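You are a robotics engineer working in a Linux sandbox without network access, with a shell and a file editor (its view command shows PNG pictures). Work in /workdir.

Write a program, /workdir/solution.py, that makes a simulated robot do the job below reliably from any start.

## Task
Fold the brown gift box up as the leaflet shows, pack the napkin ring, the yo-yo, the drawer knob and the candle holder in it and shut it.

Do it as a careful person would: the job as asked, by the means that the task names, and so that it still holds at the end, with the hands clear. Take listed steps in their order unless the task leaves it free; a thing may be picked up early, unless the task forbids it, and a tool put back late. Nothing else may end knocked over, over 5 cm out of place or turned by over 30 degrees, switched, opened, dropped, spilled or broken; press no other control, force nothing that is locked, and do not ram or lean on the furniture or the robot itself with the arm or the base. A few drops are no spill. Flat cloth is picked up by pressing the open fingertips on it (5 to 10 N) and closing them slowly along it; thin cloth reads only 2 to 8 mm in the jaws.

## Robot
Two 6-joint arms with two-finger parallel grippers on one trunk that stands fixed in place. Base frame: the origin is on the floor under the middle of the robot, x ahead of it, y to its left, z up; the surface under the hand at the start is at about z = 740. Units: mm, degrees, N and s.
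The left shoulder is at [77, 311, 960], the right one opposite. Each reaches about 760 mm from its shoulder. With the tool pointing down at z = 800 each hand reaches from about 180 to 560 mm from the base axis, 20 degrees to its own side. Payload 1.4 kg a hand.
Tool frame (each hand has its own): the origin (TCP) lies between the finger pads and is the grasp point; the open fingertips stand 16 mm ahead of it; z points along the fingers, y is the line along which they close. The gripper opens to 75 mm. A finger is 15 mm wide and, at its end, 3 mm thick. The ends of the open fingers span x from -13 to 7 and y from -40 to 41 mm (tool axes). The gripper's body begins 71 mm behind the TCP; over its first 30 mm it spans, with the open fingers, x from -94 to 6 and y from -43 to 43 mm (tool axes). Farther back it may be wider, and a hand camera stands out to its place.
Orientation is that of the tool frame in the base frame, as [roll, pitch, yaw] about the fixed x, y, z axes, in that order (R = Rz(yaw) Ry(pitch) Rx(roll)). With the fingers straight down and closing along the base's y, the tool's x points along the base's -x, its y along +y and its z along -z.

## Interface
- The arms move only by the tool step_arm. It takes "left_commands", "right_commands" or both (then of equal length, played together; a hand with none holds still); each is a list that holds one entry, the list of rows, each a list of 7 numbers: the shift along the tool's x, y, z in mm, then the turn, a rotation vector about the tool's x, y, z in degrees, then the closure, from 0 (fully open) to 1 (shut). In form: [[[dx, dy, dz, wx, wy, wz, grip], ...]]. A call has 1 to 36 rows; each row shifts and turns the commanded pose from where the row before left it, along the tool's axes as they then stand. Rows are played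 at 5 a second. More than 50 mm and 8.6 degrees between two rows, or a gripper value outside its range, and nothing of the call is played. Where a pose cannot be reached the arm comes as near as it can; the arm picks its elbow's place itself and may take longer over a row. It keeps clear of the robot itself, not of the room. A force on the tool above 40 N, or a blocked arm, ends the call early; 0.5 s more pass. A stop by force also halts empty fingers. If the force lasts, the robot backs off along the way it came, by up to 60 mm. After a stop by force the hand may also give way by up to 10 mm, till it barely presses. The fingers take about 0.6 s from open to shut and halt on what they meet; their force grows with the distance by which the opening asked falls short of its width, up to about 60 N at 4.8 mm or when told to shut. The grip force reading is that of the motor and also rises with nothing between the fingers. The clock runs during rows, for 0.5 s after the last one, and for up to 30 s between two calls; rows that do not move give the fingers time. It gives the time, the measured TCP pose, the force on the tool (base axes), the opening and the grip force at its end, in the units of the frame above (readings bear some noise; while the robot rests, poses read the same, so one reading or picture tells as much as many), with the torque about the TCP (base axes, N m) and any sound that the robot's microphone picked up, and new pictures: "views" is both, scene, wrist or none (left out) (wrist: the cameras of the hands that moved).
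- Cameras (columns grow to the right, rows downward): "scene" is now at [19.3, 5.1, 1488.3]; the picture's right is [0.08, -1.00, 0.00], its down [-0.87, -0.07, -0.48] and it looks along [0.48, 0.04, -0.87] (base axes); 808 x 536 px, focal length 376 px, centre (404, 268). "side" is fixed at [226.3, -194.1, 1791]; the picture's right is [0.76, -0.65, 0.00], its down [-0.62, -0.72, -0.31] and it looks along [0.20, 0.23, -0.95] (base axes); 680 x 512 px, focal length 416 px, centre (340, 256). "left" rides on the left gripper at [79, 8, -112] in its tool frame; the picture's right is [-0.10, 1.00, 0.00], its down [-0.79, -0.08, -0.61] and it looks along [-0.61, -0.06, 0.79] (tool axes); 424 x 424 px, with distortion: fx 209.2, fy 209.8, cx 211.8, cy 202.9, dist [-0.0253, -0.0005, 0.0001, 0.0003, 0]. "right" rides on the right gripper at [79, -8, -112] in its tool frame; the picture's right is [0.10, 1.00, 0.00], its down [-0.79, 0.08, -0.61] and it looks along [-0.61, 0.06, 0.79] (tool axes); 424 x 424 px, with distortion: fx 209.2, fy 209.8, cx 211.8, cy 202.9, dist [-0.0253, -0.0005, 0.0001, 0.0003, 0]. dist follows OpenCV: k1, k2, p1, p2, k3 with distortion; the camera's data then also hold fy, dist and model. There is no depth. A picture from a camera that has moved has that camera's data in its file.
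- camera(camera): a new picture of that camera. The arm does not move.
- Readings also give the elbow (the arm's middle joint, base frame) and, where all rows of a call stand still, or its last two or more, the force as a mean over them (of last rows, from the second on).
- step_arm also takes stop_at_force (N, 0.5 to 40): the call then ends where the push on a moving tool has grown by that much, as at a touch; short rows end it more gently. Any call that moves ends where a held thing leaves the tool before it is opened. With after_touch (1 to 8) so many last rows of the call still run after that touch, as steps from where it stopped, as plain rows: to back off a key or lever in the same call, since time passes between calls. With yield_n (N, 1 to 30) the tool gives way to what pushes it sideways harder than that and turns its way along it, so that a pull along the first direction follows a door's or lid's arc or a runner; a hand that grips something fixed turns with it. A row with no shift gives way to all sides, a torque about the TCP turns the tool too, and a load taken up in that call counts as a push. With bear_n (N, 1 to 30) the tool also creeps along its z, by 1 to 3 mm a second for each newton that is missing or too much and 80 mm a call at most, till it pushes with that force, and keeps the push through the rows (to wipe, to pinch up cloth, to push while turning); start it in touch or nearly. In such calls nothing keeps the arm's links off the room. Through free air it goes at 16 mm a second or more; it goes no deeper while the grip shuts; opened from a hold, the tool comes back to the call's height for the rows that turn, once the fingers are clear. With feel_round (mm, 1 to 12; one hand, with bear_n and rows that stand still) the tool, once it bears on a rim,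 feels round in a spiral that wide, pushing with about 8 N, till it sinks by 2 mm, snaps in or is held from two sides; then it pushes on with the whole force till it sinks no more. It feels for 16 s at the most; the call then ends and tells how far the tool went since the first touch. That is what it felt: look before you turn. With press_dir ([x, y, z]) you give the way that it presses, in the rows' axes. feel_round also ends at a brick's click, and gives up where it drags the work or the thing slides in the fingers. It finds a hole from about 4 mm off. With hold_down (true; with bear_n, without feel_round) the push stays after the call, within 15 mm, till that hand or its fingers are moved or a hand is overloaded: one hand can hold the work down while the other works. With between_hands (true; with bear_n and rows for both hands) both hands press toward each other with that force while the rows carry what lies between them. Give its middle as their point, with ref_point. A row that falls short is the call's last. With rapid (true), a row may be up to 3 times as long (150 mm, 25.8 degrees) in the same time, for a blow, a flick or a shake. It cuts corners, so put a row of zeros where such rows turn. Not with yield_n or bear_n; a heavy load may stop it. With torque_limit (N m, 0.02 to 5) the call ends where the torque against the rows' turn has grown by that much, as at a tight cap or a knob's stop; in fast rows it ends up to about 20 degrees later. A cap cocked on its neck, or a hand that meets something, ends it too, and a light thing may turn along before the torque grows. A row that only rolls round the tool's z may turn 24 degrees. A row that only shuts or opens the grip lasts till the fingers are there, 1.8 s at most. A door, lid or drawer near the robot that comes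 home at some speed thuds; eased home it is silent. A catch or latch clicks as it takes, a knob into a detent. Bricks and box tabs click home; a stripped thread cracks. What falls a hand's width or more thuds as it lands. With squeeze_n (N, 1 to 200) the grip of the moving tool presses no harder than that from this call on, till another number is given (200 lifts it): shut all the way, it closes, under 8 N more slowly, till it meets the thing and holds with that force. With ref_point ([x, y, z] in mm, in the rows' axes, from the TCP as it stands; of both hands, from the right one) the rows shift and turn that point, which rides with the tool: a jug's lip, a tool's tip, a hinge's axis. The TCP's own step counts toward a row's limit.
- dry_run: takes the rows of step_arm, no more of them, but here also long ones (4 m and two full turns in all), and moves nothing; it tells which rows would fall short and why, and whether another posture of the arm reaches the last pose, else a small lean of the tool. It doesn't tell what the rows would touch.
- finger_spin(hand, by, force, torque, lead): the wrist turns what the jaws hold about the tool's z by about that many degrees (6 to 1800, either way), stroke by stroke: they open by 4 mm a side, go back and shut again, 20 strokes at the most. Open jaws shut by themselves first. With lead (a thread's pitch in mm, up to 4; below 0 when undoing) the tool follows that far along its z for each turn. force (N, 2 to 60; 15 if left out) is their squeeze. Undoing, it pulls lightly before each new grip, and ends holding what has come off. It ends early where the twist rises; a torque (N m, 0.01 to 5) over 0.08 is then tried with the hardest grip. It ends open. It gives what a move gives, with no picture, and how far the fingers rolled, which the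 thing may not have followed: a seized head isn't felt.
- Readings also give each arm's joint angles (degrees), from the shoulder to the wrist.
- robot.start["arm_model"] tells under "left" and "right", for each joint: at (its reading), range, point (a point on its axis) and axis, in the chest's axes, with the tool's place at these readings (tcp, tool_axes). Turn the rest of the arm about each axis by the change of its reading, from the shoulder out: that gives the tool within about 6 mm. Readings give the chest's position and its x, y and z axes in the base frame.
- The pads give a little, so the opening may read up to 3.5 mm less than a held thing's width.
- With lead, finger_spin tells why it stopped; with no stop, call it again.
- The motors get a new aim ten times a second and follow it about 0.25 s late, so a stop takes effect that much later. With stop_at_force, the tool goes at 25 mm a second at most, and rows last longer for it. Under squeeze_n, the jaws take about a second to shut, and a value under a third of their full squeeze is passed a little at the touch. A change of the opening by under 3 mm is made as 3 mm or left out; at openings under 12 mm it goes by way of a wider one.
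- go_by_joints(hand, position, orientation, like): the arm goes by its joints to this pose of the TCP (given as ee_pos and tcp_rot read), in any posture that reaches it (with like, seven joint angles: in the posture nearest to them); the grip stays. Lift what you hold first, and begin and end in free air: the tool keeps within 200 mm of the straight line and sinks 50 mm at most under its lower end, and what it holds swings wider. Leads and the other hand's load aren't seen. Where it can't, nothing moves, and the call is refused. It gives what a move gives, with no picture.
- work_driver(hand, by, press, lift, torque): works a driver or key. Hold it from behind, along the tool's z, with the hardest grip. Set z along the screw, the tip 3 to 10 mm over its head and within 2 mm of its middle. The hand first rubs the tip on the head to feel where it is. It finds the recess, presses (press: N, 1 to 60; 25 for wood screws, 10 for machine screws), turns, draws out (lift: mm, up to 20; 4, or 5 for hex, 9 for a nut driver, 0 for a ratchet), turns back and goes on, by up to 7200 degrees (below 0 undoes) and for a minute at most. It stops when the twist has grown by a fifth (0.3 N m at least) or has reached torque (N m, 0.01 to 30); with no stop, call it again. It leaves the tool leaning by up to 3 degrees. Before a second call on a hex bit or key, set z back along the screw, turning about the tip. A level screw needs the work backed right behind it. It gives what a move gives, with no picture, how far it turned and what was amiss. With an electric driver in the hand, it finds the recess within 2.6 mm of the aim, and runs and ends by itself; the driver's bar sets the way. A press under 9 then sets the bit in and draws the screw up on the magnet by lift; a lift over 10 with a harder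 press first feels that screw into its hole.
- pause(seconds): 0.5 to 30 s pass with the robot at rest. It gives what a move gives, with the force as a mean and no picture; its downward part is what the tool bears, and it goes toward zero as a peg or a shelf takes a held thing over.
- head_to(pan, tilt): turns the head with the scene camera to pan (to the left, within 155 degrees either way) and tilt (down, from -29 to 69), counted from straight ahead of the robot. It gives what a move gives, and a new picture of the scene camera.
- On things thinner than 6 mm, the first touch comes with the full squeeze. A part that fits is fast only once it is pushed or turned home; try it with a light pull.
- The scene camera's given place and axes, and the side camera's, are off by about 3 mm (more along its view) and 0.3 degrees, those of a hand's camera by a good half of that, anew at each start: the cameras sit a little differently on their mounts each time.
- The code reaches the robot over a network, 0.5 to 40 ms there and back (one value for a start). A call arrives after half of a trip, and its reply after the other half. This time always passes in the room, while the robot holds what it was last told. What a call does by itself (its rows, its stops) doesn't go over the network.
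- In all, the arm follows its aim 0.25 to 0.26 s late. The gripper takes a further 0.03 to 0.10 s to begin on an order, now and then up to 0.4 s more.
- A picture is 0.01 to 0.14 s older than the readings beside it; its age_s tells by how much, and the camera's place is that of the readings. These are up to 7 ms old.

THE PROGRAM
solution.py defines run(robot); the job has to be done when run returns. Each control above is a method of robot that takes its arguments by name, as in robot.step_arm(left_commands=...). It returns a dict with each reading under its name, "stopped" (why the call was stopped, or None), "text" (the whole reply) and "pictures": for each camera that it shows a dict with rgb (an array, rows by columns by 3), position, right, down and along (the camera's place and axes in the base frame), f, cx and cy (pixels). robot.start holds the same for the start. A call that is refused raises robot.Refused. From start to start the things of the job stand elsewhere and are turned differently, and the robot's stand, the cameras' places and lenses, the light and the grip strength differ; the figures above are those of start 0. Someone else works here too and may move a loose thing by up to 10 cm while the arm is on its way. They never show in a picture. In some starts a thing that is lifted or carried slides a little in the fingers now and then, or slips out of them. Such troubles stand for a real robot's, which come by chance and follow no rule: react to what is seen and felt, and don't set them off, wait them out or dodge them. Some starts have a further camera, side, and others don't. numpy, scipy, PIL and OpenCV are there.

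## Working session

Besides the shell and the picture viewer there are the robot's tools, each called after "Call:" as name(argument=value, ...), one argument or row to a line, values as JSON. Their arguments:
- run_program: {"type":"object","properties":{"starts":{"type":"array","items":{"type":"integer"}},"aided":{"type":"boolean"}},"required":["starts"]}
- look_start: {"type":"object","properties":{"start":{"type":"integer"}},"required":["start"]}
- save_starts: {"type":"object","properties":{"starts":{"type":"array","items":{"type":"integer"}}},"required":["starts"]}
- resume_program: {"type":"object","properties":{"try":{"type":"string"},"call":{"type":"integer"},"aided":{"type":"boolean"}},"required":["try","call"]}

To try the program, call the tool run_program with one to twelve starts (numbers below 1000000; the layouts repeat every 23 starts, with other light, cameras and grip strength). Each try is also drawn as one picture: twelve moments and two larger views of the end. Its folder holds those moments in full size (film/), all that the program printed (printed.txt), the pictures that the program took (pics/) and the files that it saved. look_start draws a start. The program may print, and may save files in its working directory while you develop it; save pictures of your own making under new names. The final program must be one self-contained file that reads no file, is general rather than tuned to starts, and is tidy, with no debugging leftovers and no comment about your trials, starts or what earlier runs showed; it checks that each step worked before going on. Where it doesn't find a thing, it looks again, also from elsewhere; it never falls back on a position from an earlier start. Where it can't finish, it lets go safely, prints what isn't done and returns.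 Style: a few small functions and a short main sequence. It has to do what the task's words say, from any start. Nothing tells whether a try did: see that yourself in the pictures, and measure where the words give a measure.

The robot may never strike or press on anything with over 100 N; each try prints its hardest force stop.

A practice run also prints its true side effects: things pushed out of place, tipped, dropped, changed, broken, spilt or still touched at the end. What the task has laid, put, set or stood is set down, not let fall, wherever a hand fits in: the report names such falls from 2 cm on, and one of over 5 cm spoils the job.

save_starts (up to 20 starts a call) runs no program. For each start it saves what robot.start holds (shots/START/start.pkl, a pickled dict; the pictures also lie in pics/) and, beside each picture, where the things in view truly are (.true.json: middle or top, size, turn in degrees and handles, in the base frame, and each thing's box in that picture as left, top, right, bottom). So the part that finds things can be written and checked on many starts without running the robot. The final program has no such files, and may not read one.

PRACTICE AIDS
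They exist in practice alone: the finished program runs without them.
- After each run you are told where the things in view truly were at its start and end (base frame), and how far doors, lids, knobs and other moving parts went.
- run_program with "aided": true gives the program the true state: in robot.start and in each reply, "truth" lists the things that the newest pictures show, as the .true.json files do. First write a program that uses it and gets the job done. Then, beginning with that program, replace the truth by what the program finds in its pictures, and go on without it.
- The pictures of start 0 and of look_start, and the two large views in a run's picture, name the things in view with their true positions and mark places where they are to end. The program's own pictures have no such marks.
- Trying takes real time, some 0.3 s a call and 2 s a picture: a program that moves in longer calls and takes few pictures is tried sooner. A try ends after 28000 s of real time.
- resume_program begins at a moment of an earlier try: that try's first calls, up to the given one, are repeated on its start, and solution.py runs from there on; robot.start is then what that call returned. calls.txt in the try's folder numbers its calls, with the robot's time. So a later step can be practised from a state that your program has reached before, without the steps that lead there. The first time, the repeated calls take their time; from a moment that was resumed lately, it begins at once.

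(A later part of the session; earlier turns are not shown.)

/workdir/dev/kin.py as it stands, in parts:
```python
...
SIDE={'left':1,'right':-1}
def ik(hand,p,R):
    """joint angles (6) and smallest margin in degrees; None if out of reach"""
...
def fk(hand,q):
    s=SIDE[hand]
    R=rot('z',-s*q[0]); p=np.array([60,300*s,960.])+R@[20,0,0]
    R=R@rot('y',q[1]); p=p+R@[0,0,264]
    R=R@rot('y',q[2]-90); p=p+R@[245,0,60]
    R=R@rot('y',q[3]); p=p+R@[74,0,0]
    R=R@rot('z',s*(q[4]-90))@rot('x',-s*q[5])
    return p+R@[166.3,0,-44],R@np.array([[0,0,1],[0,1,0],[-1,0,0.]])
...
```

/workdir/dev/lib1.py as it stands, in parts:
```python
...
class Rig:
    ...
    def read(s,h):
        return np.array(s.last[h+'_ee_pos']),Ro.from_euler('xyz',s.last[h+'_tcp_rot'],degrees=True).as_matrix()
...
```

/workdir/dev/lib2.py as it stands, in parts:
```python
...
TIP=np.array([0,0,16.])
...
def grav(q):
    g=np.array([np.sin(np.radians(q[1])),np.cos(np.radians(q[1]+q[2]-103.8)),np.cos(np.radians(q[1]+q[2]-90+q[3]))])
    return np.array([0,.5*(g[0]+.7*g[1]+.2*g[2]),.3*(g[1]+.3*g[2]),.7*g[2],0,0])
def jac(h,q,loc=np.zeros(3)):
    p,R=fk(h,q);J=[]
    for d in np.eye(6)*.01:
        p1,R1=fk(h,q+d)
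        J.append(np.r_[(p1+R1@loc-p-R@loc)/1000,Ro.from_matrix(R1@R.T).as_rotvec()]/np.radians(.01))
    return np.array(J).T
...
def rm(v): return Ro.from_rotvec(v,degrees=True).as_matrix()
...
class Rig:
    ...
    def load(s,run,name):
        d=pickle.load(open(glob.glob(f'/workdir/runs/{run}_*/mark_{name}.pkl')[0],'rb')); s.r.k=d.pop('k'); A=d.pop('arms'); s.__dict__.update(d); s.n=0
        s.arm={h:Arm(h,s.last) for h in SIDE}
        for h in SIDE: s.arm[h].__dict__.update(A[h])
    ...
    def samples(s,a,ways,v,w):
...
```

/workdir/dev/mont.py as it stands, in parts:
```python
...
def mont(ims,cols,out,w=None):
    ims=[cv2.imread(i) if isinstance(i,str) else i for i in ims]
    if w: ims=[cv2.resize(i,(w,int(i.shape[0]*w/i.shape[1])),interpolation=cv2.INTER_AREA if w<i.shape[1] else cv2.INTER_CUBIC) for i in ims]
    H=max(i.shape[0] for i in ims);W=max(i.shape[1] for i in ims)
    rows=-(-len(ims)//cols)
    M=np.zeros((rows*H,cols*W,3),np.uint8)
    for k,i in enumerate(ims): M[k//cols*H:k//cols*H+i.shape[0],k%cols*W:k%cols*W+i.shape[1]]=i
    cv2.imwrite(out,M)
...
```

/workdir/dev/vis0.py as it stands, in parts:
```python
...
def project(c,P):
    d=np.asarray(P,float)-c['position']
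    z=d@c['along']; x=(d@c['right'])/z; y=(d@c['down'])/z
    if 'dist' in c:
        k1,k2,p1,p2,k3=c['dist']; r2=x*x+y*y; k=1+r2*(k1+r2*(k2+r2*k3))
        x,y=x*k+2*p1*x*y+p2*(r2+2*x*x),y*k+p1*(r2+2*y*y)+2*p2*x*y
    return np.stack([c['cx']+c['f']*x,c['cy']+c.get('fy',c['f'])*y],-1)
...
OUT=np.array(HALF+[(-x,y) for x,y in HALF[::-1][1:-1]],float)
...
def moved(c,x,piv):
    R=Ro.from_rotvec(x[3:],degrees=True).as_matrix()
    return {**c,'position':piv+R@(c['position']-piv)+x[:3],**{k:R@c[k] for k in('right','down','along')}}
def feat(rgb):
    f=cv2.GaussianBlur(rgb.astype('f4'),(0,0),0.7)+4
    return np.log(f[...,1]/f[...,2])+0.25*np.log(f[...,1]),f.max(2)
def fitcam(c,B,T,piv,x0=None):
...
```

```bash
cd /workdir && cat > dev/t4.py <<'E'
import sys,glob,pickle,os
os.chdir('/tmp')
exec(open('/workdir/dev/kin.py').read().split("if __name__")[0]); exec(open('/workdir/dev/vis0.py').read()); exec(open('/workdir/dev/lib2.py').read())
os.chdir('/workdir')
np.set_printoptions(precision=2,suppress=True,linewidth=200)
for run in ('017_start3','017_start17'):
  R=pickle.load(open(f'runs/{run}/recs2.pkl','rb'))
  for H in SIDE:
    D=[];T=[];S=[];Mv=[]
    for h,q0,qc,q,F,Tq,dr,qd in R:
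        if h!=H: continue
        D.append(q-qc);T.append(jac(h,q).T@np.r_[F,Tq]);S.append(dr);Mv.append(q-q0)
    D,T,S,Mv=map(np.array,(D,T,S,Mv))
    print(run,H,'kp',[(np.polyfit(np.radians(D[:,j]),T[:,j],1)).round(2).tolist() for j in range(6)])
    print('   res',[np.std(T[:,j]-np.polyval(np.polyfit(D[:,j],T[:,j],1),D[:,j])).round(2) for j in range(6)])
    f=slice(0,15)
    for j in range(6):
        m=abs(Mv[f,j])>3; x=np.sign(Mv[f,j][m]); y=-D[f,j][m]; c=np.polyfit(x,y,1)
        print('   j',j,'lag,bias',c,'sd',np.std(y-np.polyval(c,x)).round(2), y)
E
python3 dev/t4.py
```

```text
017_start3 left kp [[16.65, 0.03], [32.8, 0.08], [48.8, 0.16], [-3.54, 0.39], [1.92, -0.05], [1.6, -0.02]]
   res [np.float64(0.33), np.float64(1.15), np.float64(0.58), np.float64(0.59), np.float64(0.11), np.float64(0.05)]
   j 0 lag,bias [0.37 0.06] sd 0.09 [-0.43  0.42 -0.28  0.41 -0.4  -0.34  0.36  0.45 -0.31 -0.08  0.55 -0.33]
   j 1 lag,bias [ 1.34 -0.04] sd 0.38 [ 0.4  -1.03  1.93 -1.02  1.01  1.58 -1.64 -1.48 -1.7   1.23  1.54 -1.36  1.41]
   j 2 lag,bias [ 0.96 -0.2 ] sd 0.62 [-0.34  1.02 -2.48  1.43 -0.95 -1.5  -0.47  0.83 -0.45 -1.04  0.5  -1.31  1.26 -1.15]
   j 3 lag,bias [ 1.71 -0.04] sd 0.67 [-0.9  -2.66  2.87  1.2   1.66 -1.76  0.38  2.31 -2.31 -1.5   1.73 -1.41  1.52]
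   j 4 lag,bias [ 1.51 -0.16] sd 0.35 [-1.03  1.57 -1.57 -2.    1.43  1.58  0.95 -1.81 -1.98 -1.09  1.23 -2.15]
   j 5 lag,bias [ 1.51 -0.06] sd 0.7 [ 0.63 -1.46 -2.36 -1.4   1.63 -2.59  2.28 -0.65  0.85 -2.1  -1.42 -1.88  2.28 -0.26  1.04]
017_start3 right kp [[20.13, 0.06], [33.79, 0.04], [46.96, -0.1], [1.21, 0.2], [0.4, -0.07], [1.32, 0.0]]
   res [np.float64(0.35), np.float64(1.09), np.float64(0.47), np.float64(0.57), np.float64(0.14), np.float64(0.06)]
   j 0 lag,bias [0.41 0.04] sd 0.3 [-0.19 -0.07 -0.05  0.57 -0.3  -0.12  0.43  0.93 -0.45 -0.33  0.42  0.38 -1.09 -0.45]
   j 1 lag,bias [1.3  0.04] sd 0.32 [ 1.09 -1.34  1.15 -0.52  1.22  1.77 -1.39 -1.71 -0.98  1.28  1.64 -1.61  1.27]
   j 2 lag,bias [ 1.09 -0.29] sd 0.55 [-0.7   1.4  -1.56  1.07 -1.1  -1.95  0.27  1.   -1.16 -1.28  1.24 -1.62  1.31 -0.97]
   j 3 lag,bias [1.39 0.3 ] sd 0.86 [-1.19 -2.31  2.58  0.89  1.24  2.07  1.09 -1.54  0.56  2.61 -1.11 -1.85  1.64 -0.71  1.91]
   j 4 lag,bias [ 1.36 -0.22] sd 0.31 [-1.45  1.29 -1.37 -1.79  1.31  1.56  0.67 -1.48 -1.94 -1.06  0.9  -1.95]
   j 5 lag,bias [ 1.46 -0.14] sd 0.65 [ 0.87 -1.79 -1.89 -0.99  1.59 -2.41  2.25 -0.27  0.7  -2.27 -1.81 -1.81  2.01 -1.11  0.51]
017_start17 left kp [[41.68, -0.03], [46.6, 0.03], [43.66, -0.25], [1.44, 0.22], [2.02, -0.09], [1.84, -0.02]]
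   res [np.float64(0.38), np.float64(1.06), np.float64(0.47), np.float64(0.5), np.float64(0.2), np.float64(0.07)]
   j 0 lag,bias [ 0.38 -0.02] sd 0.16 [ 0.49 -0.48 -0.   -0.4  -0.31  0.33  0.38 -0.29 -0.4   0.26  0.7  -0.52]
   j 1 lag,bias [1.12 0.03] sd 0.17 [ 1.01 -1.07  1.51 -1.27  1.09  1.18 -1.06 -1.28  1.19  1.07  1.16 -0.77  1.  ]
   j 2 lag,bias [ 0.77 -0.46] sd 0.51 [ 0.19  1.03 -2.09 -0.87 -1.15 -1.06  0.51 -0.63 -1.33  0.75 -1.23  0.28 -1.12]
   j 3 lag,bias [ 1.36 -0.  ] sd 0.88 [-1.65 -2.31  1.54  0.93  1.32  1.11 -0.9   0.88  2.1  -2.21 -1.85  1.79 -1.89  1.14]
   j 4 lag,bias [ 1.42 -0.22] sd 0.25 [ 1.02 -1.27  1.43 -1.32 -2.03  1.34  1.56  0.94 -1.85 -1.62  1.05  1.06 -1.75]
   j 5 lag,bias [ 1.76 -0.35] sd 0.7 [ 2.16 -1.18 -2.95 -1.28  0.79 -2.66  2.1   1.05 -2.58 -1.96 -2.18  2.2   0.2 ]
017_start17 right kp [[21.73, 0.01], [38.18, -0.03], [49.12, -0.18], [0.52, 0.22], [1.42, -0.04], [0.93, -0.0]]
   res [np.float64(0.29), np.float64(1.11), np.float64(0.46), np.float64(0.61), np.float64(0.14), np.float64(0.04)]
   j 0 lag,bias [ 0.52 -0.02] sd 0.12 [-0.54  0.58 -0.51 -0.59  0.39  0.6  -0.52 -0.27  0.53  0.38 -0.76]
   j 1 lag,bias [1.22 0.03] sd 0.25 [ 0.76 -1.13  1.24 -0.97  1.05  1.56 -1.49 -1.32 -0.79  1.58  1.3   1.24 -1.43  1.31]
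   j 2 lag,bias [ 1.14 -0.25] sd 0.27 [ 0.58  1.23 -1.25  0.6  -1.25 -1.83  0.74  1.14 -1.12 -1.8  -1.5   0.74 -1.09  1.21 -1.28]
   j 3 lag,bias [1.71 0.08] sd 0.71 [-0.72 -2.31  2.11  1.76  1.2   2.6  -0.67 -2.33  1.    3.07 -1.48  1.23 -2.28  1.43]
   j 4 lag,bias [ 1.42 -0.04] sd 0.23 [-1.51  1.44 -1.21 -1.72  1.57  1.52  1.19 -1.39 -2.01 -1.2   1.18 -1.25 -1.45]
   j 5 lag,bias [ 1.62 -0.16] sd 0.61 [ 0.68 -1.65 -2.18 -1.29  1.14 -2.77  2.41 -0.88  1.6  -2.46 -1.68 -1.81  2.16 -1.26  0.81]
```

```bash
cd /workdir && cat > dev/t5.py <<'E'
import sys,glob,pickle,os
os.chdir('/tmp')
exec(open('/workdir/dev/kin.py').read().split("if __name__")[0]); exec(open('/workdir/dev/vis0.py').read()); exec(open('/workdir/dev/lib2.py').read())
os.chdir('/workdir')
np.set_printoptions(precision=2,suppress=True,linewidth=200)
D=pickle.load(open('runs/017_start3/cal.pkl','rb'))
for d in D[1:40:4]:
    c=d['c']; print(d['h'],d['R'].T@(c['position']-d['p']),d['R'].T@c['along'],c.get('age_s'),'gap',d['q']-d['qc'],'F',d['F'],'T',d['T'])
R=[r for r in pickle.load(open('runs/017_start3/recs2.pkl','rb')) if r[0]=='right']
R0=pickle.load(open('runs/017_start3/recs2.pkl','rb'))
for h,q0,qc,q,F,Tq,dr,qd in R[:24]:
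    J=jac(h,q); print('dq',(q-q0).round(0),'gap',q-qc,'tau',J.T@np.r_[F,Tq])
E
python3 dev/t5.py
```

```text
right [  79.44   -7.16 -112.32] [-0.61  0.06  0.79] 0.027 gap [ 0.19 -1.09  0.7   1.19 -0.35 -0.87] F [-3.5 -0.7  0.4] T [-0.02  0.05  0.05]
right [  79.38   -8.05 -112.41] [-0.61  0.06  0.79] 0.049 gap [ 0.05 -1.15  1.56 -2.58 -0.83  1.89] F [-1.9 -0.8 -0.6] T [0.03 0.01 0.01]
right [  79.54   -6.99 -112.66] [-0.61  0.06  0.79] 0.048 gap [ 0.3  -1.22  1.1  -1.24  1.37 -1.59] F [-2.4 -0.3 -0.6] T [0.02 0.   0.02]
right [  79.42   -6.63 -112.49] [-0.61  0.05  0.79] 0.024 gap [-0.43  1.39 -0.27 -1.09 -1.31 -2.25] F [ 3.9  0.9 -1.4] T [ 0.04 -0.06  0.06]
right [  79.49   -7.05 -112.61] [-0.61  0.06  0.79] 0.046 gap [-0.01  0.98  1.16 -0.56 -0.67 -0.7 ] F [-0.4  0.  -2.2] T [0.02 0.02 0.02]
right [  78.84   -7.84 -111.73] [-0.61  0.06  0.79] 0.034 gap [ 0.33 -1.49  1.34  1.11  1.94  1.81] F [-3.1 -0.3 -1.1] T [-0.02  0.04 -0.02]
right [  79.77   -6.66 -112.47] [-0.61  0.05  0.79] 0.033 gap [-0.38 -1.64  1.62 -1.64 -0.9  -2.01] F [-3.9 -1.7 -0.3] T [ 0.05 -0.05  0.02]
right [  79.88   -6.85 -112.47] [-0.61  0.06  0.79] 0.022 gap [ 0.45 -1.27  0.97 -1.91  1.95 -0.51] F [-2.9  0.7  0.2] T [-0.04 -0.02  0.02]
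right [  79.17   -7.3  -112.43] [-0.61  0.06  0.79] 0.02 gap [ 0.34 -1.42 -0.37  0.88  0.71 -0.18] F [-0.3  0.7  2. ] T [-0.05  0.02  0.  ]
right [  79.1    -7.44 -112.31] [-0.61  0.06  0.79] 0.031 gap [-0.53 -3.97 -0.66  3.9  -1.73 -0.21] F [-2.3 -4.3 14. ] T [-0.05 -0.01 -0.02]
dq [ -6.  30.   7. -42.   2.  24.] gap [ 0.19 -1.09  0.7   1.19 -0.35 -0.87] tau [ 0.32  0.44  1.27  0.92 -0.09 -0.15]
dq [  6. -30.  36. -28.  -8. -19.] gap [ 0.07  1.34 -1.4   2.31  1.45  1.79] tau [-0.07 -0.44 -1.08 -0.59  0.04  0.08]
dq [ -5.  24. -25.   4.  -1. -19.] gap [ 0.05 -1.15  1.56 -2.58 -0.83  1.89] tau [ 0.01  0.54  0.94  0.52 -0.02 -0.02]
dq [ 20. -34.  23.   6.  13. -17.] gap [-0.57  0.52 -1.07 -0.89 -1.29  0.99] tau [ 0.12 -0.41 -0.79 -0.45 -0.05  0.01]
dq [-16.  22. -30.  27. -15.  33.] gap [ 0.3  -1.22  1.1  -1.24  1.37 -1.59] tau [ 0.34  0.31  0.86  0.55 -0.11 -0.04]
dq [-15.  30. -21.   4. -20. -39.] gap [ 0.12 -1.77  1.95 -2.07  1.79  2.41] tau [ 0.66  0.6   1.43  1.   -0.15  0.1 ]
dq [ 8. -7.  7. -6. 17. 40.] gap [-0.43  1.39 -0.27 -1.09 -1.31 -2.25] tau [-0.22 -0.11 -1.16 -1.05  0.08 -0.01]
dq [ 17. -24.  39. -22.  15.  -8.] gap [-0.93  1.71 -1.    1.54 -1.56  0.27] tau [ 0.11 -0.06 -0.65 -0.49 -0.06  0.06]
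dq [-0. -7. -9.  8. 10. 28.] gap [-0.01  0.98  1.16 -0.56 -0.67 -0.7 ] tau [ 0.09  0.73  0.73  0.19 -0.08 -0.02]
dq [-14.  15. -25.  25. -18. -30.] gap [ 0.45 -1.28  1.28 -2.61  1.48  2.27] tau [-0.19  0.47  0.85  0.43  0.14 -0.01]
dq [-6.  3. -2. -4. -7. -9.] gap [ 0.33 -1.49  1.34  1.11  1.94  1.81] tau [ 0.24  0.61  1.22  0.77 -0.02  0.02]
dq [  4.   2.   8. -20.  -7. -31.] gap [-0.42 -1.14 -1.24  1.85  1.06  1.81] tau [-0.26 -0.49 -0.15  0.16  0.1   0.02]
dq [  4.   9. -16.  13.  16.  42.] gap [-0.38 -1.64  1.62 -1.64 -0.9  -2.01] tau [ 0.01  0.49  1.34  0.97 -0.   -0.08]
dq [ -4. -20.  45. -36.  -1.  -7.] gap [ 1.09  1.61 -1.31  0.71  1.14  1.11] tau [ 0.29 -0.12 -1.07 -0.74 -0.1   0.09]
dq [ -4.  18. -21.  18. -14.   5.] gap [ 0.45 -1.27  0.97 -1.91  1.95 -0.51] tau [ 0.66  0.38  0.99  0.61 -0.2   0.  ]
dq [-0.  3.  2. -3. -1.  0.] gap [ 0.43 -1.59 -0.08  0.71  0.83 -0.21] tau [ 0.47 -0.37 -0.08  0.13 -0.27  0.09]
dq [-0.  2. -0. -2. -0.  0.] gap [ 0.34 -1.42 -0.37  0.88  0.71 -0.18] tau [ 0.27 -0.6  -0.23  0.1  -0.2   0.06]
dq [-0.  1.  0. -1. -1. -0.] gap [ 0.07 -2.28 -0.5   1.63  0.15 -0.2 ] tau [-0.19 -1.65 -0.88  0.05 -0.23  0.07]
dq [-1.  1. -0. -0. -2. -0.] gap [-0.53 -3.97 -0.66  3.9  -1.73 -0.21] tau [-1.1  -3.96 -0.92  1.   -0.44  0.07]
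dq [ 0. -5. -3.  7.  1.  0.] gap [-0.31  1.29 -0.18 -0.78 -0.79 -0.08] tau [ 0.11  0.48  0.3  -0.04  0.01 -0.04]
dq [17. -3.  4.  6. 20. 14.] gap [-0.67  0.75  0.66 -0.53 -1.96 -1.77] tau [ 0.42  0.49  0.56  0.19 -0.12 -0.05]
dq [ 0.  2.  2. -4.  2.  1.] gap [-0.28 -1.42 -0.53  0.85 -0.41 -0.28] tau [ 0.09 -0.56 -0.76 -0.3  -0.11  0.04]
dq [ 0.  2.  0. -2. -0.  0.] gap [-0.27 -1.28 -0.48  0.74 -0.46 -0.17] tau [ 0.2  -0.51 -0.36 -0.05 -0.14  0.02]
dq [ 0.  0.  0. -0.  0.  0.] gap [-0.26 -2.72 -0.72  2.34 -0.4  -0.16] tau [-0.46 -2.3  -0.73  0.6   0.06 -0.09]
```

```bash
cd /workdir && cat > dev/t4.py <<'E'
import sys,glob,pickle,os
os.chdir('/tmp')
exec(open('/workdir/dev/kin.py').read().split("if __name__")[0]); exec(open('/workdir/dev/vis0.py').read()); exec(open('/workdir/dev/lib2.py').read())
os.chdir('/workdir')
np.set_printoptions(precision=2,suppress=True,linewidth=200)
R=[]
for f in glob.glob('runs/01[67]*/recs2.pkl'): R+=[(r[0],r[2],r[3],r[4]) for r in pickle.load(open(f,'rb'))]
R+=[(r[0],r[2],r[3],r[4]) for r in pickle.load(open('runs/013_start2/recs.pkl','rb'))]
J=[jac(h,q) for h,qc,q,F in R]
def res(x):
    o=[]
    for (h,qc,q,F),j in zip(R,J):
        Wt=np.r_[1,1,1,[np.exp(x[6])]*3]
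        A=j[:3].T*Wt[:,None]
        o.append(np.linalg.lstsq(A,Wt*x[:6]*np.radians(q-qc),rcond=None)[0]-F)
    return np.concatenate(o)
r=least_squares(res,[80,80,80,10,10,10,0],loss='soft_l1');print(r.x,np.median(abs(r.fun)),r.fun.std())
E
python3 dev/t4.py
```

```text
[ 38.69  40.76 103.74  17.37  11.88  16.68   0.35] 0.9153216719084826 1.8267658466350205
```

```bash
cd /workdir && cat > dev/pre.py <<'E'
import sys,glob,pickle,os,json
os.chdir('/tmp')
for _f in ('kin','vis0','lib2'): exec(open(f'/workdir/dev/{_f}.py').read().split("if __name__")[0])
os.chdir('/workdir')
np.set_printoptions(precision=2,suppress=True,linewidth=200)
E
cat > dev/t5.py <<'E'
exec(open('dev/pre.py').read())
for s in (3,17,0,5,9):
    d=pickle.load(open(f'shots/{s}/start.pkl','rb'))
    for h in SIDE:
        c=d['pictures'][h]; p=np.array(d[h+'_ee_pos']); R=Ro.from_euler('xyz',d[h+'_tcp_rot'],degrees=True).as_matrix()
        C=R.T@np.c_[c['right'],c['down'],c['along']]
        print(s,h,R.T@(c['position']-p),Ro.from_matrix(C).as_euler('xyz',degrees=True),c['f'],c['fy'],c['cx'],c['cy'],c['dist'][:2])
print({k:v for k,v in c.items() if k!='rgb'})
D=pickle.load(open('runs/017_start3/cal.pkl','rb'))
ims=[]
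for d in D[1:24:2]:
    c=d['c']; x,n,m=fitcam(c,d['B'],d['O']+[0,0,1],d['p']); im=c['rgb'][...,::-1].copy()
    P,t,nn=fitcam.data
    for u in project(moved(c,x,d['p']),P): cv2.circle(im,tuple(np.int32(u-.5)),1,(0,0,255),-1)
    ims.append(im[:330]); print(x,n,m)
sys.path.insert(0,'dev');from mont import mont
mont(ims,4,'v/m.png')
E
python3 dev/t5.py
```

```text
3 left [  79.19    8.12 -112.12] [-37.78  -0.    95.54] 209.2 209.8 211.8 202.9 [-0.03 -0.  ]
3 right [  79.44   -7.01 -112.34] [-37.81  -0.12  84.34] 209.2 209.8 211.8 202.9 [-0.03 -0.  ]
17 left [  78.7     7.51 -112.1 ] [-37.75  -0.07  95.59] 209.2 209.8 211.8 202.9 [-0.03 -0.  ]
17 right [  78.17   -7.55 -112.53] [-37.78  -0.02  84.43] 209.2 209.8 211.8 202.9 [-0.03 -0.  ]
0 left [  79.44    7.68 -112.06] [-37.76   0.05  95.67] 209.2 209.8 211.8 202.9 [-0.03 -0.  ]
0 right [  79.44   -7.91 -112.41] [-37.71   0.09  84.45] 209.2 209.8 211.8 202.9 [-0.03 -0.  ]
5 left [  79.56    7.52 -111.82] [-37.81   0.02  95.59] 209.2 209.8 211.8 202.9 [-0.03 -0.  ]
5 right [  79.86   -8.3  -112.08] [-37.71  -0.02  84.39] 209.2 209.8 211.8 202.9 [-0.03 -0.  ]
9 left [  79.03    7.96 -112.19] [-37.8   -0.    95.48] 209.2 209.8 211.8 202.9 [-0.03 -0.  ]
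9 right [  79.29   -7.29 -112.18] [-37.83  -0.09  84.32] 209.2 209.8 211.8 202.9 [-0.03 -0.  ]
{'position': array([ 274.8, -314.2, 1063.9]), 'right': array([-0.12,  0.99,  0.01]), 'down': array([0.78, 0.09, 0.62]), 'along': array([ 0.61,  0.08, -0.79]), 'f': 209.2, 'cx': 211.8, 'cy': 202.9, 'fy': 209.8, 'dist': array([-0.03, -0.  ,  0.  ,  0.  ,  0.  ]), 'model': 'radial', 'age_s': 0.083}
[-15.49  25.2   72.4   -0.27  15.05  -7.9 ] 128 0.4709268976680662
[-0.44 -5.98 -5.21  0.48  3.47 -2.5 ] 207 0.248250258688942
[-0.48 -3.13 -3.5   1.43  3.06 -2.6 ] 139 0.251295711854686
[ 1.   -7.12 -8.05  0.13  3.04 -2.34] 271 0.25056720174389013
[-17.54   3.09   3.15  -1.59   1.32  -2.41] 225 0.4846610898704622
[ 2.43 -0.32  2.03  0.62  3.11 -2.94] 146 0.24726032240767867
[ 1.12 -4.61 -1.11  0.75  3.1  -2.84] 164 0.24664030693641548
[-0.98 -6.72 -2.73 -0.03  2.99 -3.07] 163 0.27477591716853106
[-1.09 -6.1  -5.45  0.28  2.67 -2.5 ] 186 0.24340977469821362
[-19.92  -2.31  -3.68   0.87   0.43  -4.73] 184 0.4126513347277231
[-1.32 -2.31 -1.08  0.71  3.43 -2.88] 213 0.2518642285333046
[-1.06 -6.77 -3.4   0.85  3.63 -2.73] 165 0.23357356128979362
```

View /workdir/v/m.png

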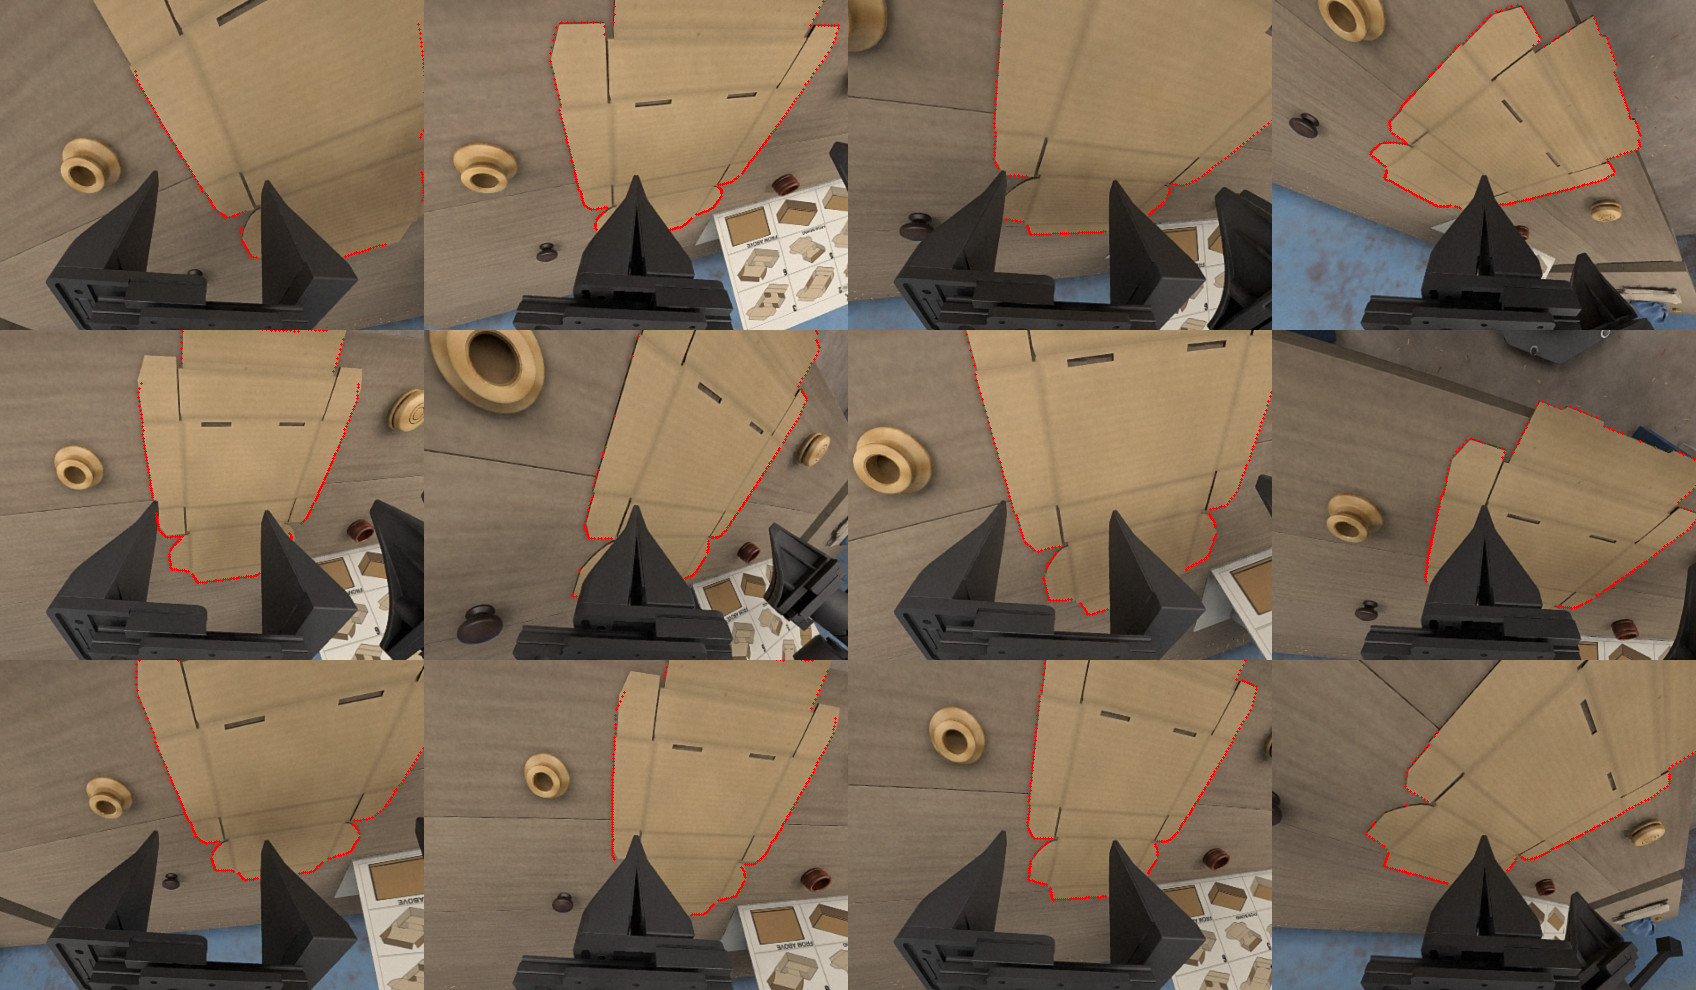

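```bash
cd /workdir && cat > dev/t6.py <<'E'
exec(open('dev/pre.py').read())
MOUNT={'left':(np.array([79.2,7.7,-112.1]),Ro.from_euler('xyz',[-37.78,0,95.58],degrees=True).as_matrix()),'right':(np.array([79.2,-7.7,-112.2]),Ro.from_euler('xyz',[-37.78,0,84.42],degrees=True).as_matrix())}
def tool_of(h,c):
    m,M=MOUNT[h]; R=Ro.from_matrix(np.c_[c['right'],c['down'],c['along']]@M.T).as_matrix(); return c['position']-R@m,R
def cam_at(h,c,p,R,dm=np.zeros(6)):
    m,M=MOUNT[h]; C=R@rm(dm[3:])@M
    return {**c,'position':p+R@(m+dm[:3]),'right':C[:,0],'down':C[:,1],'along':C[:,2]}
P0,N0=samples(OUT)
def edges(c,FV,B,O,rng):
    F,dark=FV
    N=np.c_[N0,np.zeros(len(N0))]@B.T; P=np.c_[P0,np.zeros(len(P0))]@B.T+O
    P[:,2]+=np.where(((c['position']-P)*N).sum(1)>0,0,3)
    uv=project(c,P); tg=project(c,P+np.cross(N,[0,0,1]))-uv
    n=np.c_[-tg[:,1],tg[:,0]]; n/=np.linalg.norm(n,axis=1)[:,None]; n*=np.sign(((project(c,P+N)-uv)*n).sum(1))[:,None]
    s=np.arange(-rng-1,rng+1.01,.25); q=(uv[:,None]+s[None,:,None]*n[:,None]).astype('f4')-0.5
    pr=cv2.remap(F,q[...,0],q[...,1],cv2.INTER_LINEAR); dk=cv2.remap(dark,q[...,0],q[...,1],cv2.INTER_NEAREST,borderValue=1)
    g=pr[:,:-8]-pr[:,8:]; g[dk[:,4:-4]>0]=0; k=g.argmax(1); ok=(g.max(1)>0.08)&((P-c['position'])@c['along']>30)
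    return P[ok],(uv+s[4:-4][k][:,None]*n)[ok],n[ok]
out=[]
for run in ('017_start3','017_start17'):
  D=pickle.load(open(f'runs/{run}/cal.pkl','rb'))
  for H in SIDE:
    V=[d for d in D if d['h']==H]
    for d in V:
        F,Vv=feat(d['c']['rgb']); d['FV']=(F,cv2.dilate((Vv<70).astype('u1'),np.ones((5,5)))); d['qr']=ik(H,*tool_of(H,d['c']))[0]
    free=[d for d in V if d['tag']=='free']
    z=np.zeros(6); cam=lambda d,z:cam_at(H,d['c'],*fk(H,d['qr']+z+grav(d['qr'])))
    for rng in (30,20,12,8,5):
        E=[edges(cam(d,z),d['FV'],d['B'],d['O'],rng) for d in free]
        z=least_squares(lambda z:np.concatenate([((project(cam(d,z),P)-t)*n).sum(1) for d,(P,t,n) in zip(free,E)]),z,loss='cauchy',f_scale=rng/5).x
    print(run,H,z)
    for d in V:
        y=z.copy()
        for rng in (8,4,3):
            P,t,n=edges(cam(d,y),d['FV'],d['B'],d['O'],rng)
            r=least_squares(lambda y:((project(cam(d,y),P)-t)*n).sum(1),y,loss='cauchy',f_scale=.5); y=r.x
        p,R=fk(H,d['qr']+y+grav(d['qr'])); p0,R0=fk(H,d['qr']+z+grav(d['qr']))
        if H=='right' or d['tag']=='touch': print(d['tag'],'dq',y-z,'dp',d['B'].T@(p+R@TIP-p0-R0@TIP),'z %.1f'%(p+R@TIP-d['O'])[2],'Fz',d['F'][2],len(P),np.median(abs(r.fun)).round(2))
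        out.append((run,H,d['tag'],d['qr'],y+grav(d['qr']),d['dir'],d['F'],r.jac.T@r.jac))
pickle.dump(out,open('dev/calfit.pkl','wb'))
E
time python3 dev/t6.py
```

```text
017_start3 left [-0.9  -1.33  1.29 -0.1  -0.68  0.03]
touch dq [ 0.05  0.89 -2.84  3.26  0.3  -0.74] dp [-0.09  2.44  3.69] z 19.2 Fz 1.7 106 0.22
touch dq [-0.03  0.99 -2.38  2.38  0.01 -0.75] dp [0.28 2.68 1.49] z 6.7 Fz 2.1 84 0.21
touch dq [-0.21  1.53 -2.97  2.45 -0.36 -1.12] dp [0.59 4.57 0.2 ] z 3.1 Fz 4.9 80 0.18
touch dq [-0.48  0.93 -2.46  2.51 -0.33 -0.91] dp [-1.53  4.36  2.53] z 3.9 Fz 14.1 88 0.22
touch dq [-0.05  0.8  -2.58  2.81  0.72 -0.32] dp [-0.91  3.5   4.3 ] z 18.5 Fz 2.3 139 0.26
touch dq [-0.11  0.79 -2.47  2.7   0.6  -0.39] dp [-0.96  3.45  3.86] z 7.6 Fz 0.8 134 0.25
touch dq [-0.14  0.71 -2.38  2.65  0.55 -0.43] dp [-1.07  3.39  4.  ] z 6.8 Fz 6.3 135 0.29
touch dq [-0.02  0.54 -2.45  2.89  0.6  -0.41] dp [-0.6   3.    5.38] z 6.9 Fz 16.1 131 0.26
017_start3 right [-1.42 -0.56  0.5   0.94 -1.47  2.08]
free dq [-0.12  1.84 -3.31  2.35 -0.55 -0.66] dp [-2.47  5.25  1.27] z 54.7 Fz 0.4 102 0.23
free dq [-0.5   1.94 -1.79  0.74 -0.03 -0.71] dp [ 0.83  5.73 -2.6 ] z 87.4 Fz 0.6 177 0.25
free dq [ 0.12  1.5  -2.61  1.26 -0.22  0.04] dp [-4.17  7.    0.55] z 53.6 Fz -0.6 119 0.26
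free dq [-1.12  1.87 -0.91 -0.71 -0.55 -1.22] dp [ 0.52  7.48 -3.55] z 127.9 Fz 0.9 238 0.25
free dq [-0.06  1.4  -1.62  0.46  0.11 -1.19] dp [-0.58  5.19 -1.31] z 147.0 Fz -0.6 204 0.25
free dq [ 0.44  1.22 -3.03  1.68  0.33  0.47] dp [-3.19  6.61  2.6 ] z 59.6 Fz 0.2 149 0.25
free dq [-0.02  1.82 -3.15  1.9  -0.   -0.59] dp [-1.21  6.06  0.04] z 63.1 Fz -1.4 143 0.27
free dq [-0.98  1.72 -1.54  0.54 -0.46 -1.16] dp [ 1.54  5.36 -2.75] z 47.6 Fz -0.9 160 0.29
free dq [-0.23  1.21 -1.01  0.16  0.05 -0.74] dp [-0.09  3.57 -1.99] z 118.1 Fz -2.2 170 0.25
free dq [ 0.15  1.49 -2.16  0.7   0.31 -0.04] dp [-2.09  6.41 -0.11] z 146.1 Fz -1.2 172 0.25
free dq [ 0.1   1.69 -2.4   1.48 -0.   -0.23] dp [-1.43  3.98 -0.22] z 141.6 Fz -1.1 181 0.25
free dq [-0.28  1.48 -2.42  1.54  0.02 -0.3 ] dp [0.53 5.77 0.18] z 95.2 Fz 1.6 160 0.24
free dq [-0.11  1.12 -2.18  1.13  0.01 -0.71] dp [-0.56  5.11  1.27] z 99.6 Fz -0.3 139 0.26
free dq [ 0.36  1.3  -2.74  2.51  0.53 -0.53] dp [-1.51  4.67  1.82] z 52.2 Fz -1.2 106 0.24
free dq [ 0.17  1.77 -2.79  1.49 -0.08 -0.68] dp [-2.39  6.6  -1.18] z 32.9 Fz 0.2 120 0.25
touch dq [ 0.03  1.98 -2.53  1.03 -0.72 -0.83] dp [-3.1   5.86 -2.99] z 11.2 Fz 1.4 101 0.25
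touch dq [ 0.46  1.33 -3.76  3.62  0.55 -0.59] dp [-2.24  5.96  3.49] z 8.3 Fz 2.0 84 0.21
touch dq [ 0.35  1.24 -3.43  3.19  0.35 -0.57] dp [-2.1   5.95  3.01] z 4.4 Fz 4.9 83 0.24
touch dq [ 0.01  0.92 -2.83  2.62  0.   -0.43] dp [-1.06  5.99  3.33] z 3.2 Fz 14.0 77 0.23
free dq [-0.26  1.56 -2.46  1.61  0.13 -0.8 ] dp [-0.5   5.64 -0.28] z 32.8 Fz -1.1 125 0.32
touch dq [-0.5   1.27 -2.46  1.8   0.37 -0.8 ] dp [1.1  6.94 0.84] z 13.1 Fz 1.0 106 0.38
touch dq [-0.28  0.7  -1.6   1.56  0.29 -0.36] dp [1.16 3.44 1.29] z 2.9 Fz 1.4 96 0.32
touch dq [-0.27  0.63 -1.77  1.86  0.38 -0.35] dp [1.22 3.72 2.24] z 2.9 Fz 8.5 94 0.35
touch dq [-0.32  0.51 -1.88  2.1   0.2  -0.48] dp [0.93 3.78 3.4 ] z 3.0 Fz 20.0 92 0.33
017_start17 left [-0.96 -0.33  0.54 -0.79 -0.38  0.89]
touch dq [ 0.56 -0.01 -0.88  1.02  0.41  0.09] dp [2.77 0.25 1.93] z 11.0 Fz 0.3 101 0.25
touch dq [ 0.74 -0.34 -1.65  2.67  0.91  0.09] dp [2.51 0.58 4.87] z 6.7 Fz 4.4 85 0.22
touch dq [ 0.42 -0.68 -2.3   4.21  0.9  -0.07] dp [1.04 1.83 8.22] z 9.3 Fz 11.4 84 0.23
touch dq [ 0.17 -0.51 -1.8   3.05  0.43 -0.15] dp [1.36 2.58 6.57] z 6.4 Fz 22.6 95 0.23
touch dq [ 0.26  0.04 -1.58  2.17  0.53  0.15] dp [1.43 1.18 4.78] z 11.9 Fz 1.8 95 0.22
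touch dq [ 0.21 -0.08 -0.71  0.94  0.42  0.  ] dp [1.01 0.92 2.51] z 3.0 Fz 5.7 102 0.25
touch dq [ 0.27 -0.14 -1.18  1.76  0.51  0.16] dp [1.23 0.91 4.42] z 4.4 Fz 10.5 93 0.22
touch dq [ 0.38 -0.18 -1.8   2.6   0.78  0.24] dp [1.97 1.66 6.58] z 5.4 Fz 22.3 103 0.27
017_start17 right [-0.79 -1.64  1.9   0.29 -0.25  2.79]
free dq [-1.37  4.84 -7.28  4.37 -2.25 -1.98] dp [-0.25 14.67 -1.92] z 47.0 Fz 1.4 61 0.25
free dq [-0.73  3.18 -3.74  2.72 -0.01 -0.5 ] dp [ 2.26  8.15 -1.42] z 87.7 Fz -0.6 126 0.27
free dq [-0.14  2.3  -3.75  1.9  -0.68  0.46] dp [-3.87 10.23  0.2 ] z 55.8 Fz -0.5 99 0.37
free dq [-1.61  2.76 -2.59  0.88 -1.4  -1.43] dp [ 0.45  9.03 -0.3 ] z 125.4 Fz 0.3 170 0.45
free dq [ 0.2   3.08 -4.64  2.64  0.47 -1.15] dp [-1.6  10.23  2.15] z 148.5 Fz -0.7 162 0.43
free dq [ 0.19  3.1  -6.23  3.45  0.4   0.63] dp [-0.97 12.31  1.79] z 59.2 Fz 0.7 112 0.31
free dq [-0.44  3.38 -5.64  3.72 -0.8  -1.83] dp [0.18 9.5  0.26] z 62.5 Fz -0.6 106 0.33
free dq [-1.26  2.74 -3.32  2.44 -0.92 -1.33] dp [ 1.41  6.52 -0.72] z 51.6 Fz 0.4 110 0.35
free dq [-0.83  2.4  -2.33  0.43 -0.88 -1.89] dp [-0.39  8.21 -2.  ] z 118.9 Fz -1.2 109 0.26
free dq [ 1.19 -5.27  6.82 -4.42  0.81  3.06] dp [ -3.72 -12.87  -0.16] z 145.4 Fz -0.9 129 0.6
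free dq [ 0.24  2.91 -4.58  3.11  0.44  0.2 ] dp [-1.03  6.9   1.29] z 141.3 Fz -0.8 146 0.26
free dq [-0.65  3.03 -4.87  3.74 -0.22 -0.4 ] dp [2.64 8.27 0.24] z 94.0 Fz 1.1 135 0.32
free dq [-0.06  2.89 -5.15  2.97 -0.28 -1.56] dp [-1.81  9.69  1.54] z 100.8 Fz -0.9 99 0.3
free dq [-0.09  2.69 -3.54  2.82 -0.25 -0.59] dp [-0.64  5.42 -2.16] z 48.5 Fz -2.0 71 0.3
free dq [ 0.32  2.99 -6.2   4.08  0.76 -1.08] dp [-0.61 15.2   2.43] z 37.5 Fz -0.3 98 0.3
touch dq [-0.3   3.09 -4.68  3.05 -0.91 -1.1 ] dp [-1.1   9.49 -2.03] z 13.6 Fz 1.8 70 0.21
touch dq [ 0.25  2.2  -5.72  5.37  0.64 -0.8 ] dp [-0.12  9.8   5.15] z 9.7 Fz 1.3 52 0.26
touch dq [-0.17  3.31 -6.17  4.61 -0.53 -1.34] dp [-0.84 12.51  0.52] z 3.2 Fz 6.4 53 0.33
touch dq [-0.36  2.43 -5.34  4.54 -0.38 -1.11] dp [ 0.92 10.77  3.13] z 4.6 Fz 15.1 48 0.27
free dq [-0.65  2.9  -4.79  3.13 -0.58 -1.81] dp [-1.51 11.26  0.97] z 33.6 Fz -0.8 81 0.25
touch dq [-0.23  2.37 -5.04  4.39  0.73 -0.72] dp [ 0.2  10.15  3.86] z 16.7 Fz 1.2 89 0.4
touch dq [-0.47  2.41 -4.5   3.54  0.37 -0.91] dp [ 0.54 10.02  1.33] z 5.3 Fz 4.7 70 0.4
touch dq [-0.27  2.15 -4.75  4.26  0.59 -0.94] dp [0.38 9.49 3.75] z 7.1 Fz 10.1 65 0.39
touch dq [-0.61  2.09 -4.79  4.39  0.16 -1.11] dp [0.87 9.71 4.34] z 6.4 Fz 23.3 77 0.37
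real	0m10.221s
user	0m14.229s
sys	0m0.159s
```

```bash
cd /workdir && cat > dev/t7.py <<'E'
exec(open('dev/t6.py').read().split('out=[]')[0])
run='017_start17';H='right'
D=pickle.load(open(f'runs/{run}/cal.pkl','rb')); V=[d for d in D if d['h']==H]
fit=[o for o in pickle.load(open('dev/calfit.pkl','rb')) if o[0]==run and o[1]==H]
ims=[]
for k in (1,3,4,8,10,11):
    d=V[k]; c=cam_at(H,d['c'],*fk(H,fit[k][3]+fit[k][4]))
    X,Y=np.meshgrid(np.arange(-160,160,.75),np.arange(280,-180,-.75))
    P=np.c_[X.ravel(),Y.ravel(),np.full(X.size,3)]@d['B'].T+d['O']; uv=(project(c,P)-.5).astype('f4').reshape(*X.shape,2)
    im=cv2.remap(d['c']['rgb'][...,::-1],uv[...,0],uv[...,1],cv2.INTER_CUBIC).copy()
    for x,y in P0[::2]: cv2.circle(im,(int((x+160)/.75),int((280-y)/.75)),1,(0,0,255),-1)
    ims.append(im)
sys.path.insert(0,'dev');from mont import mont
mont(ims,3,'v/m.png')
E
python3 dev/t7.py
```

```text
(no output)
```

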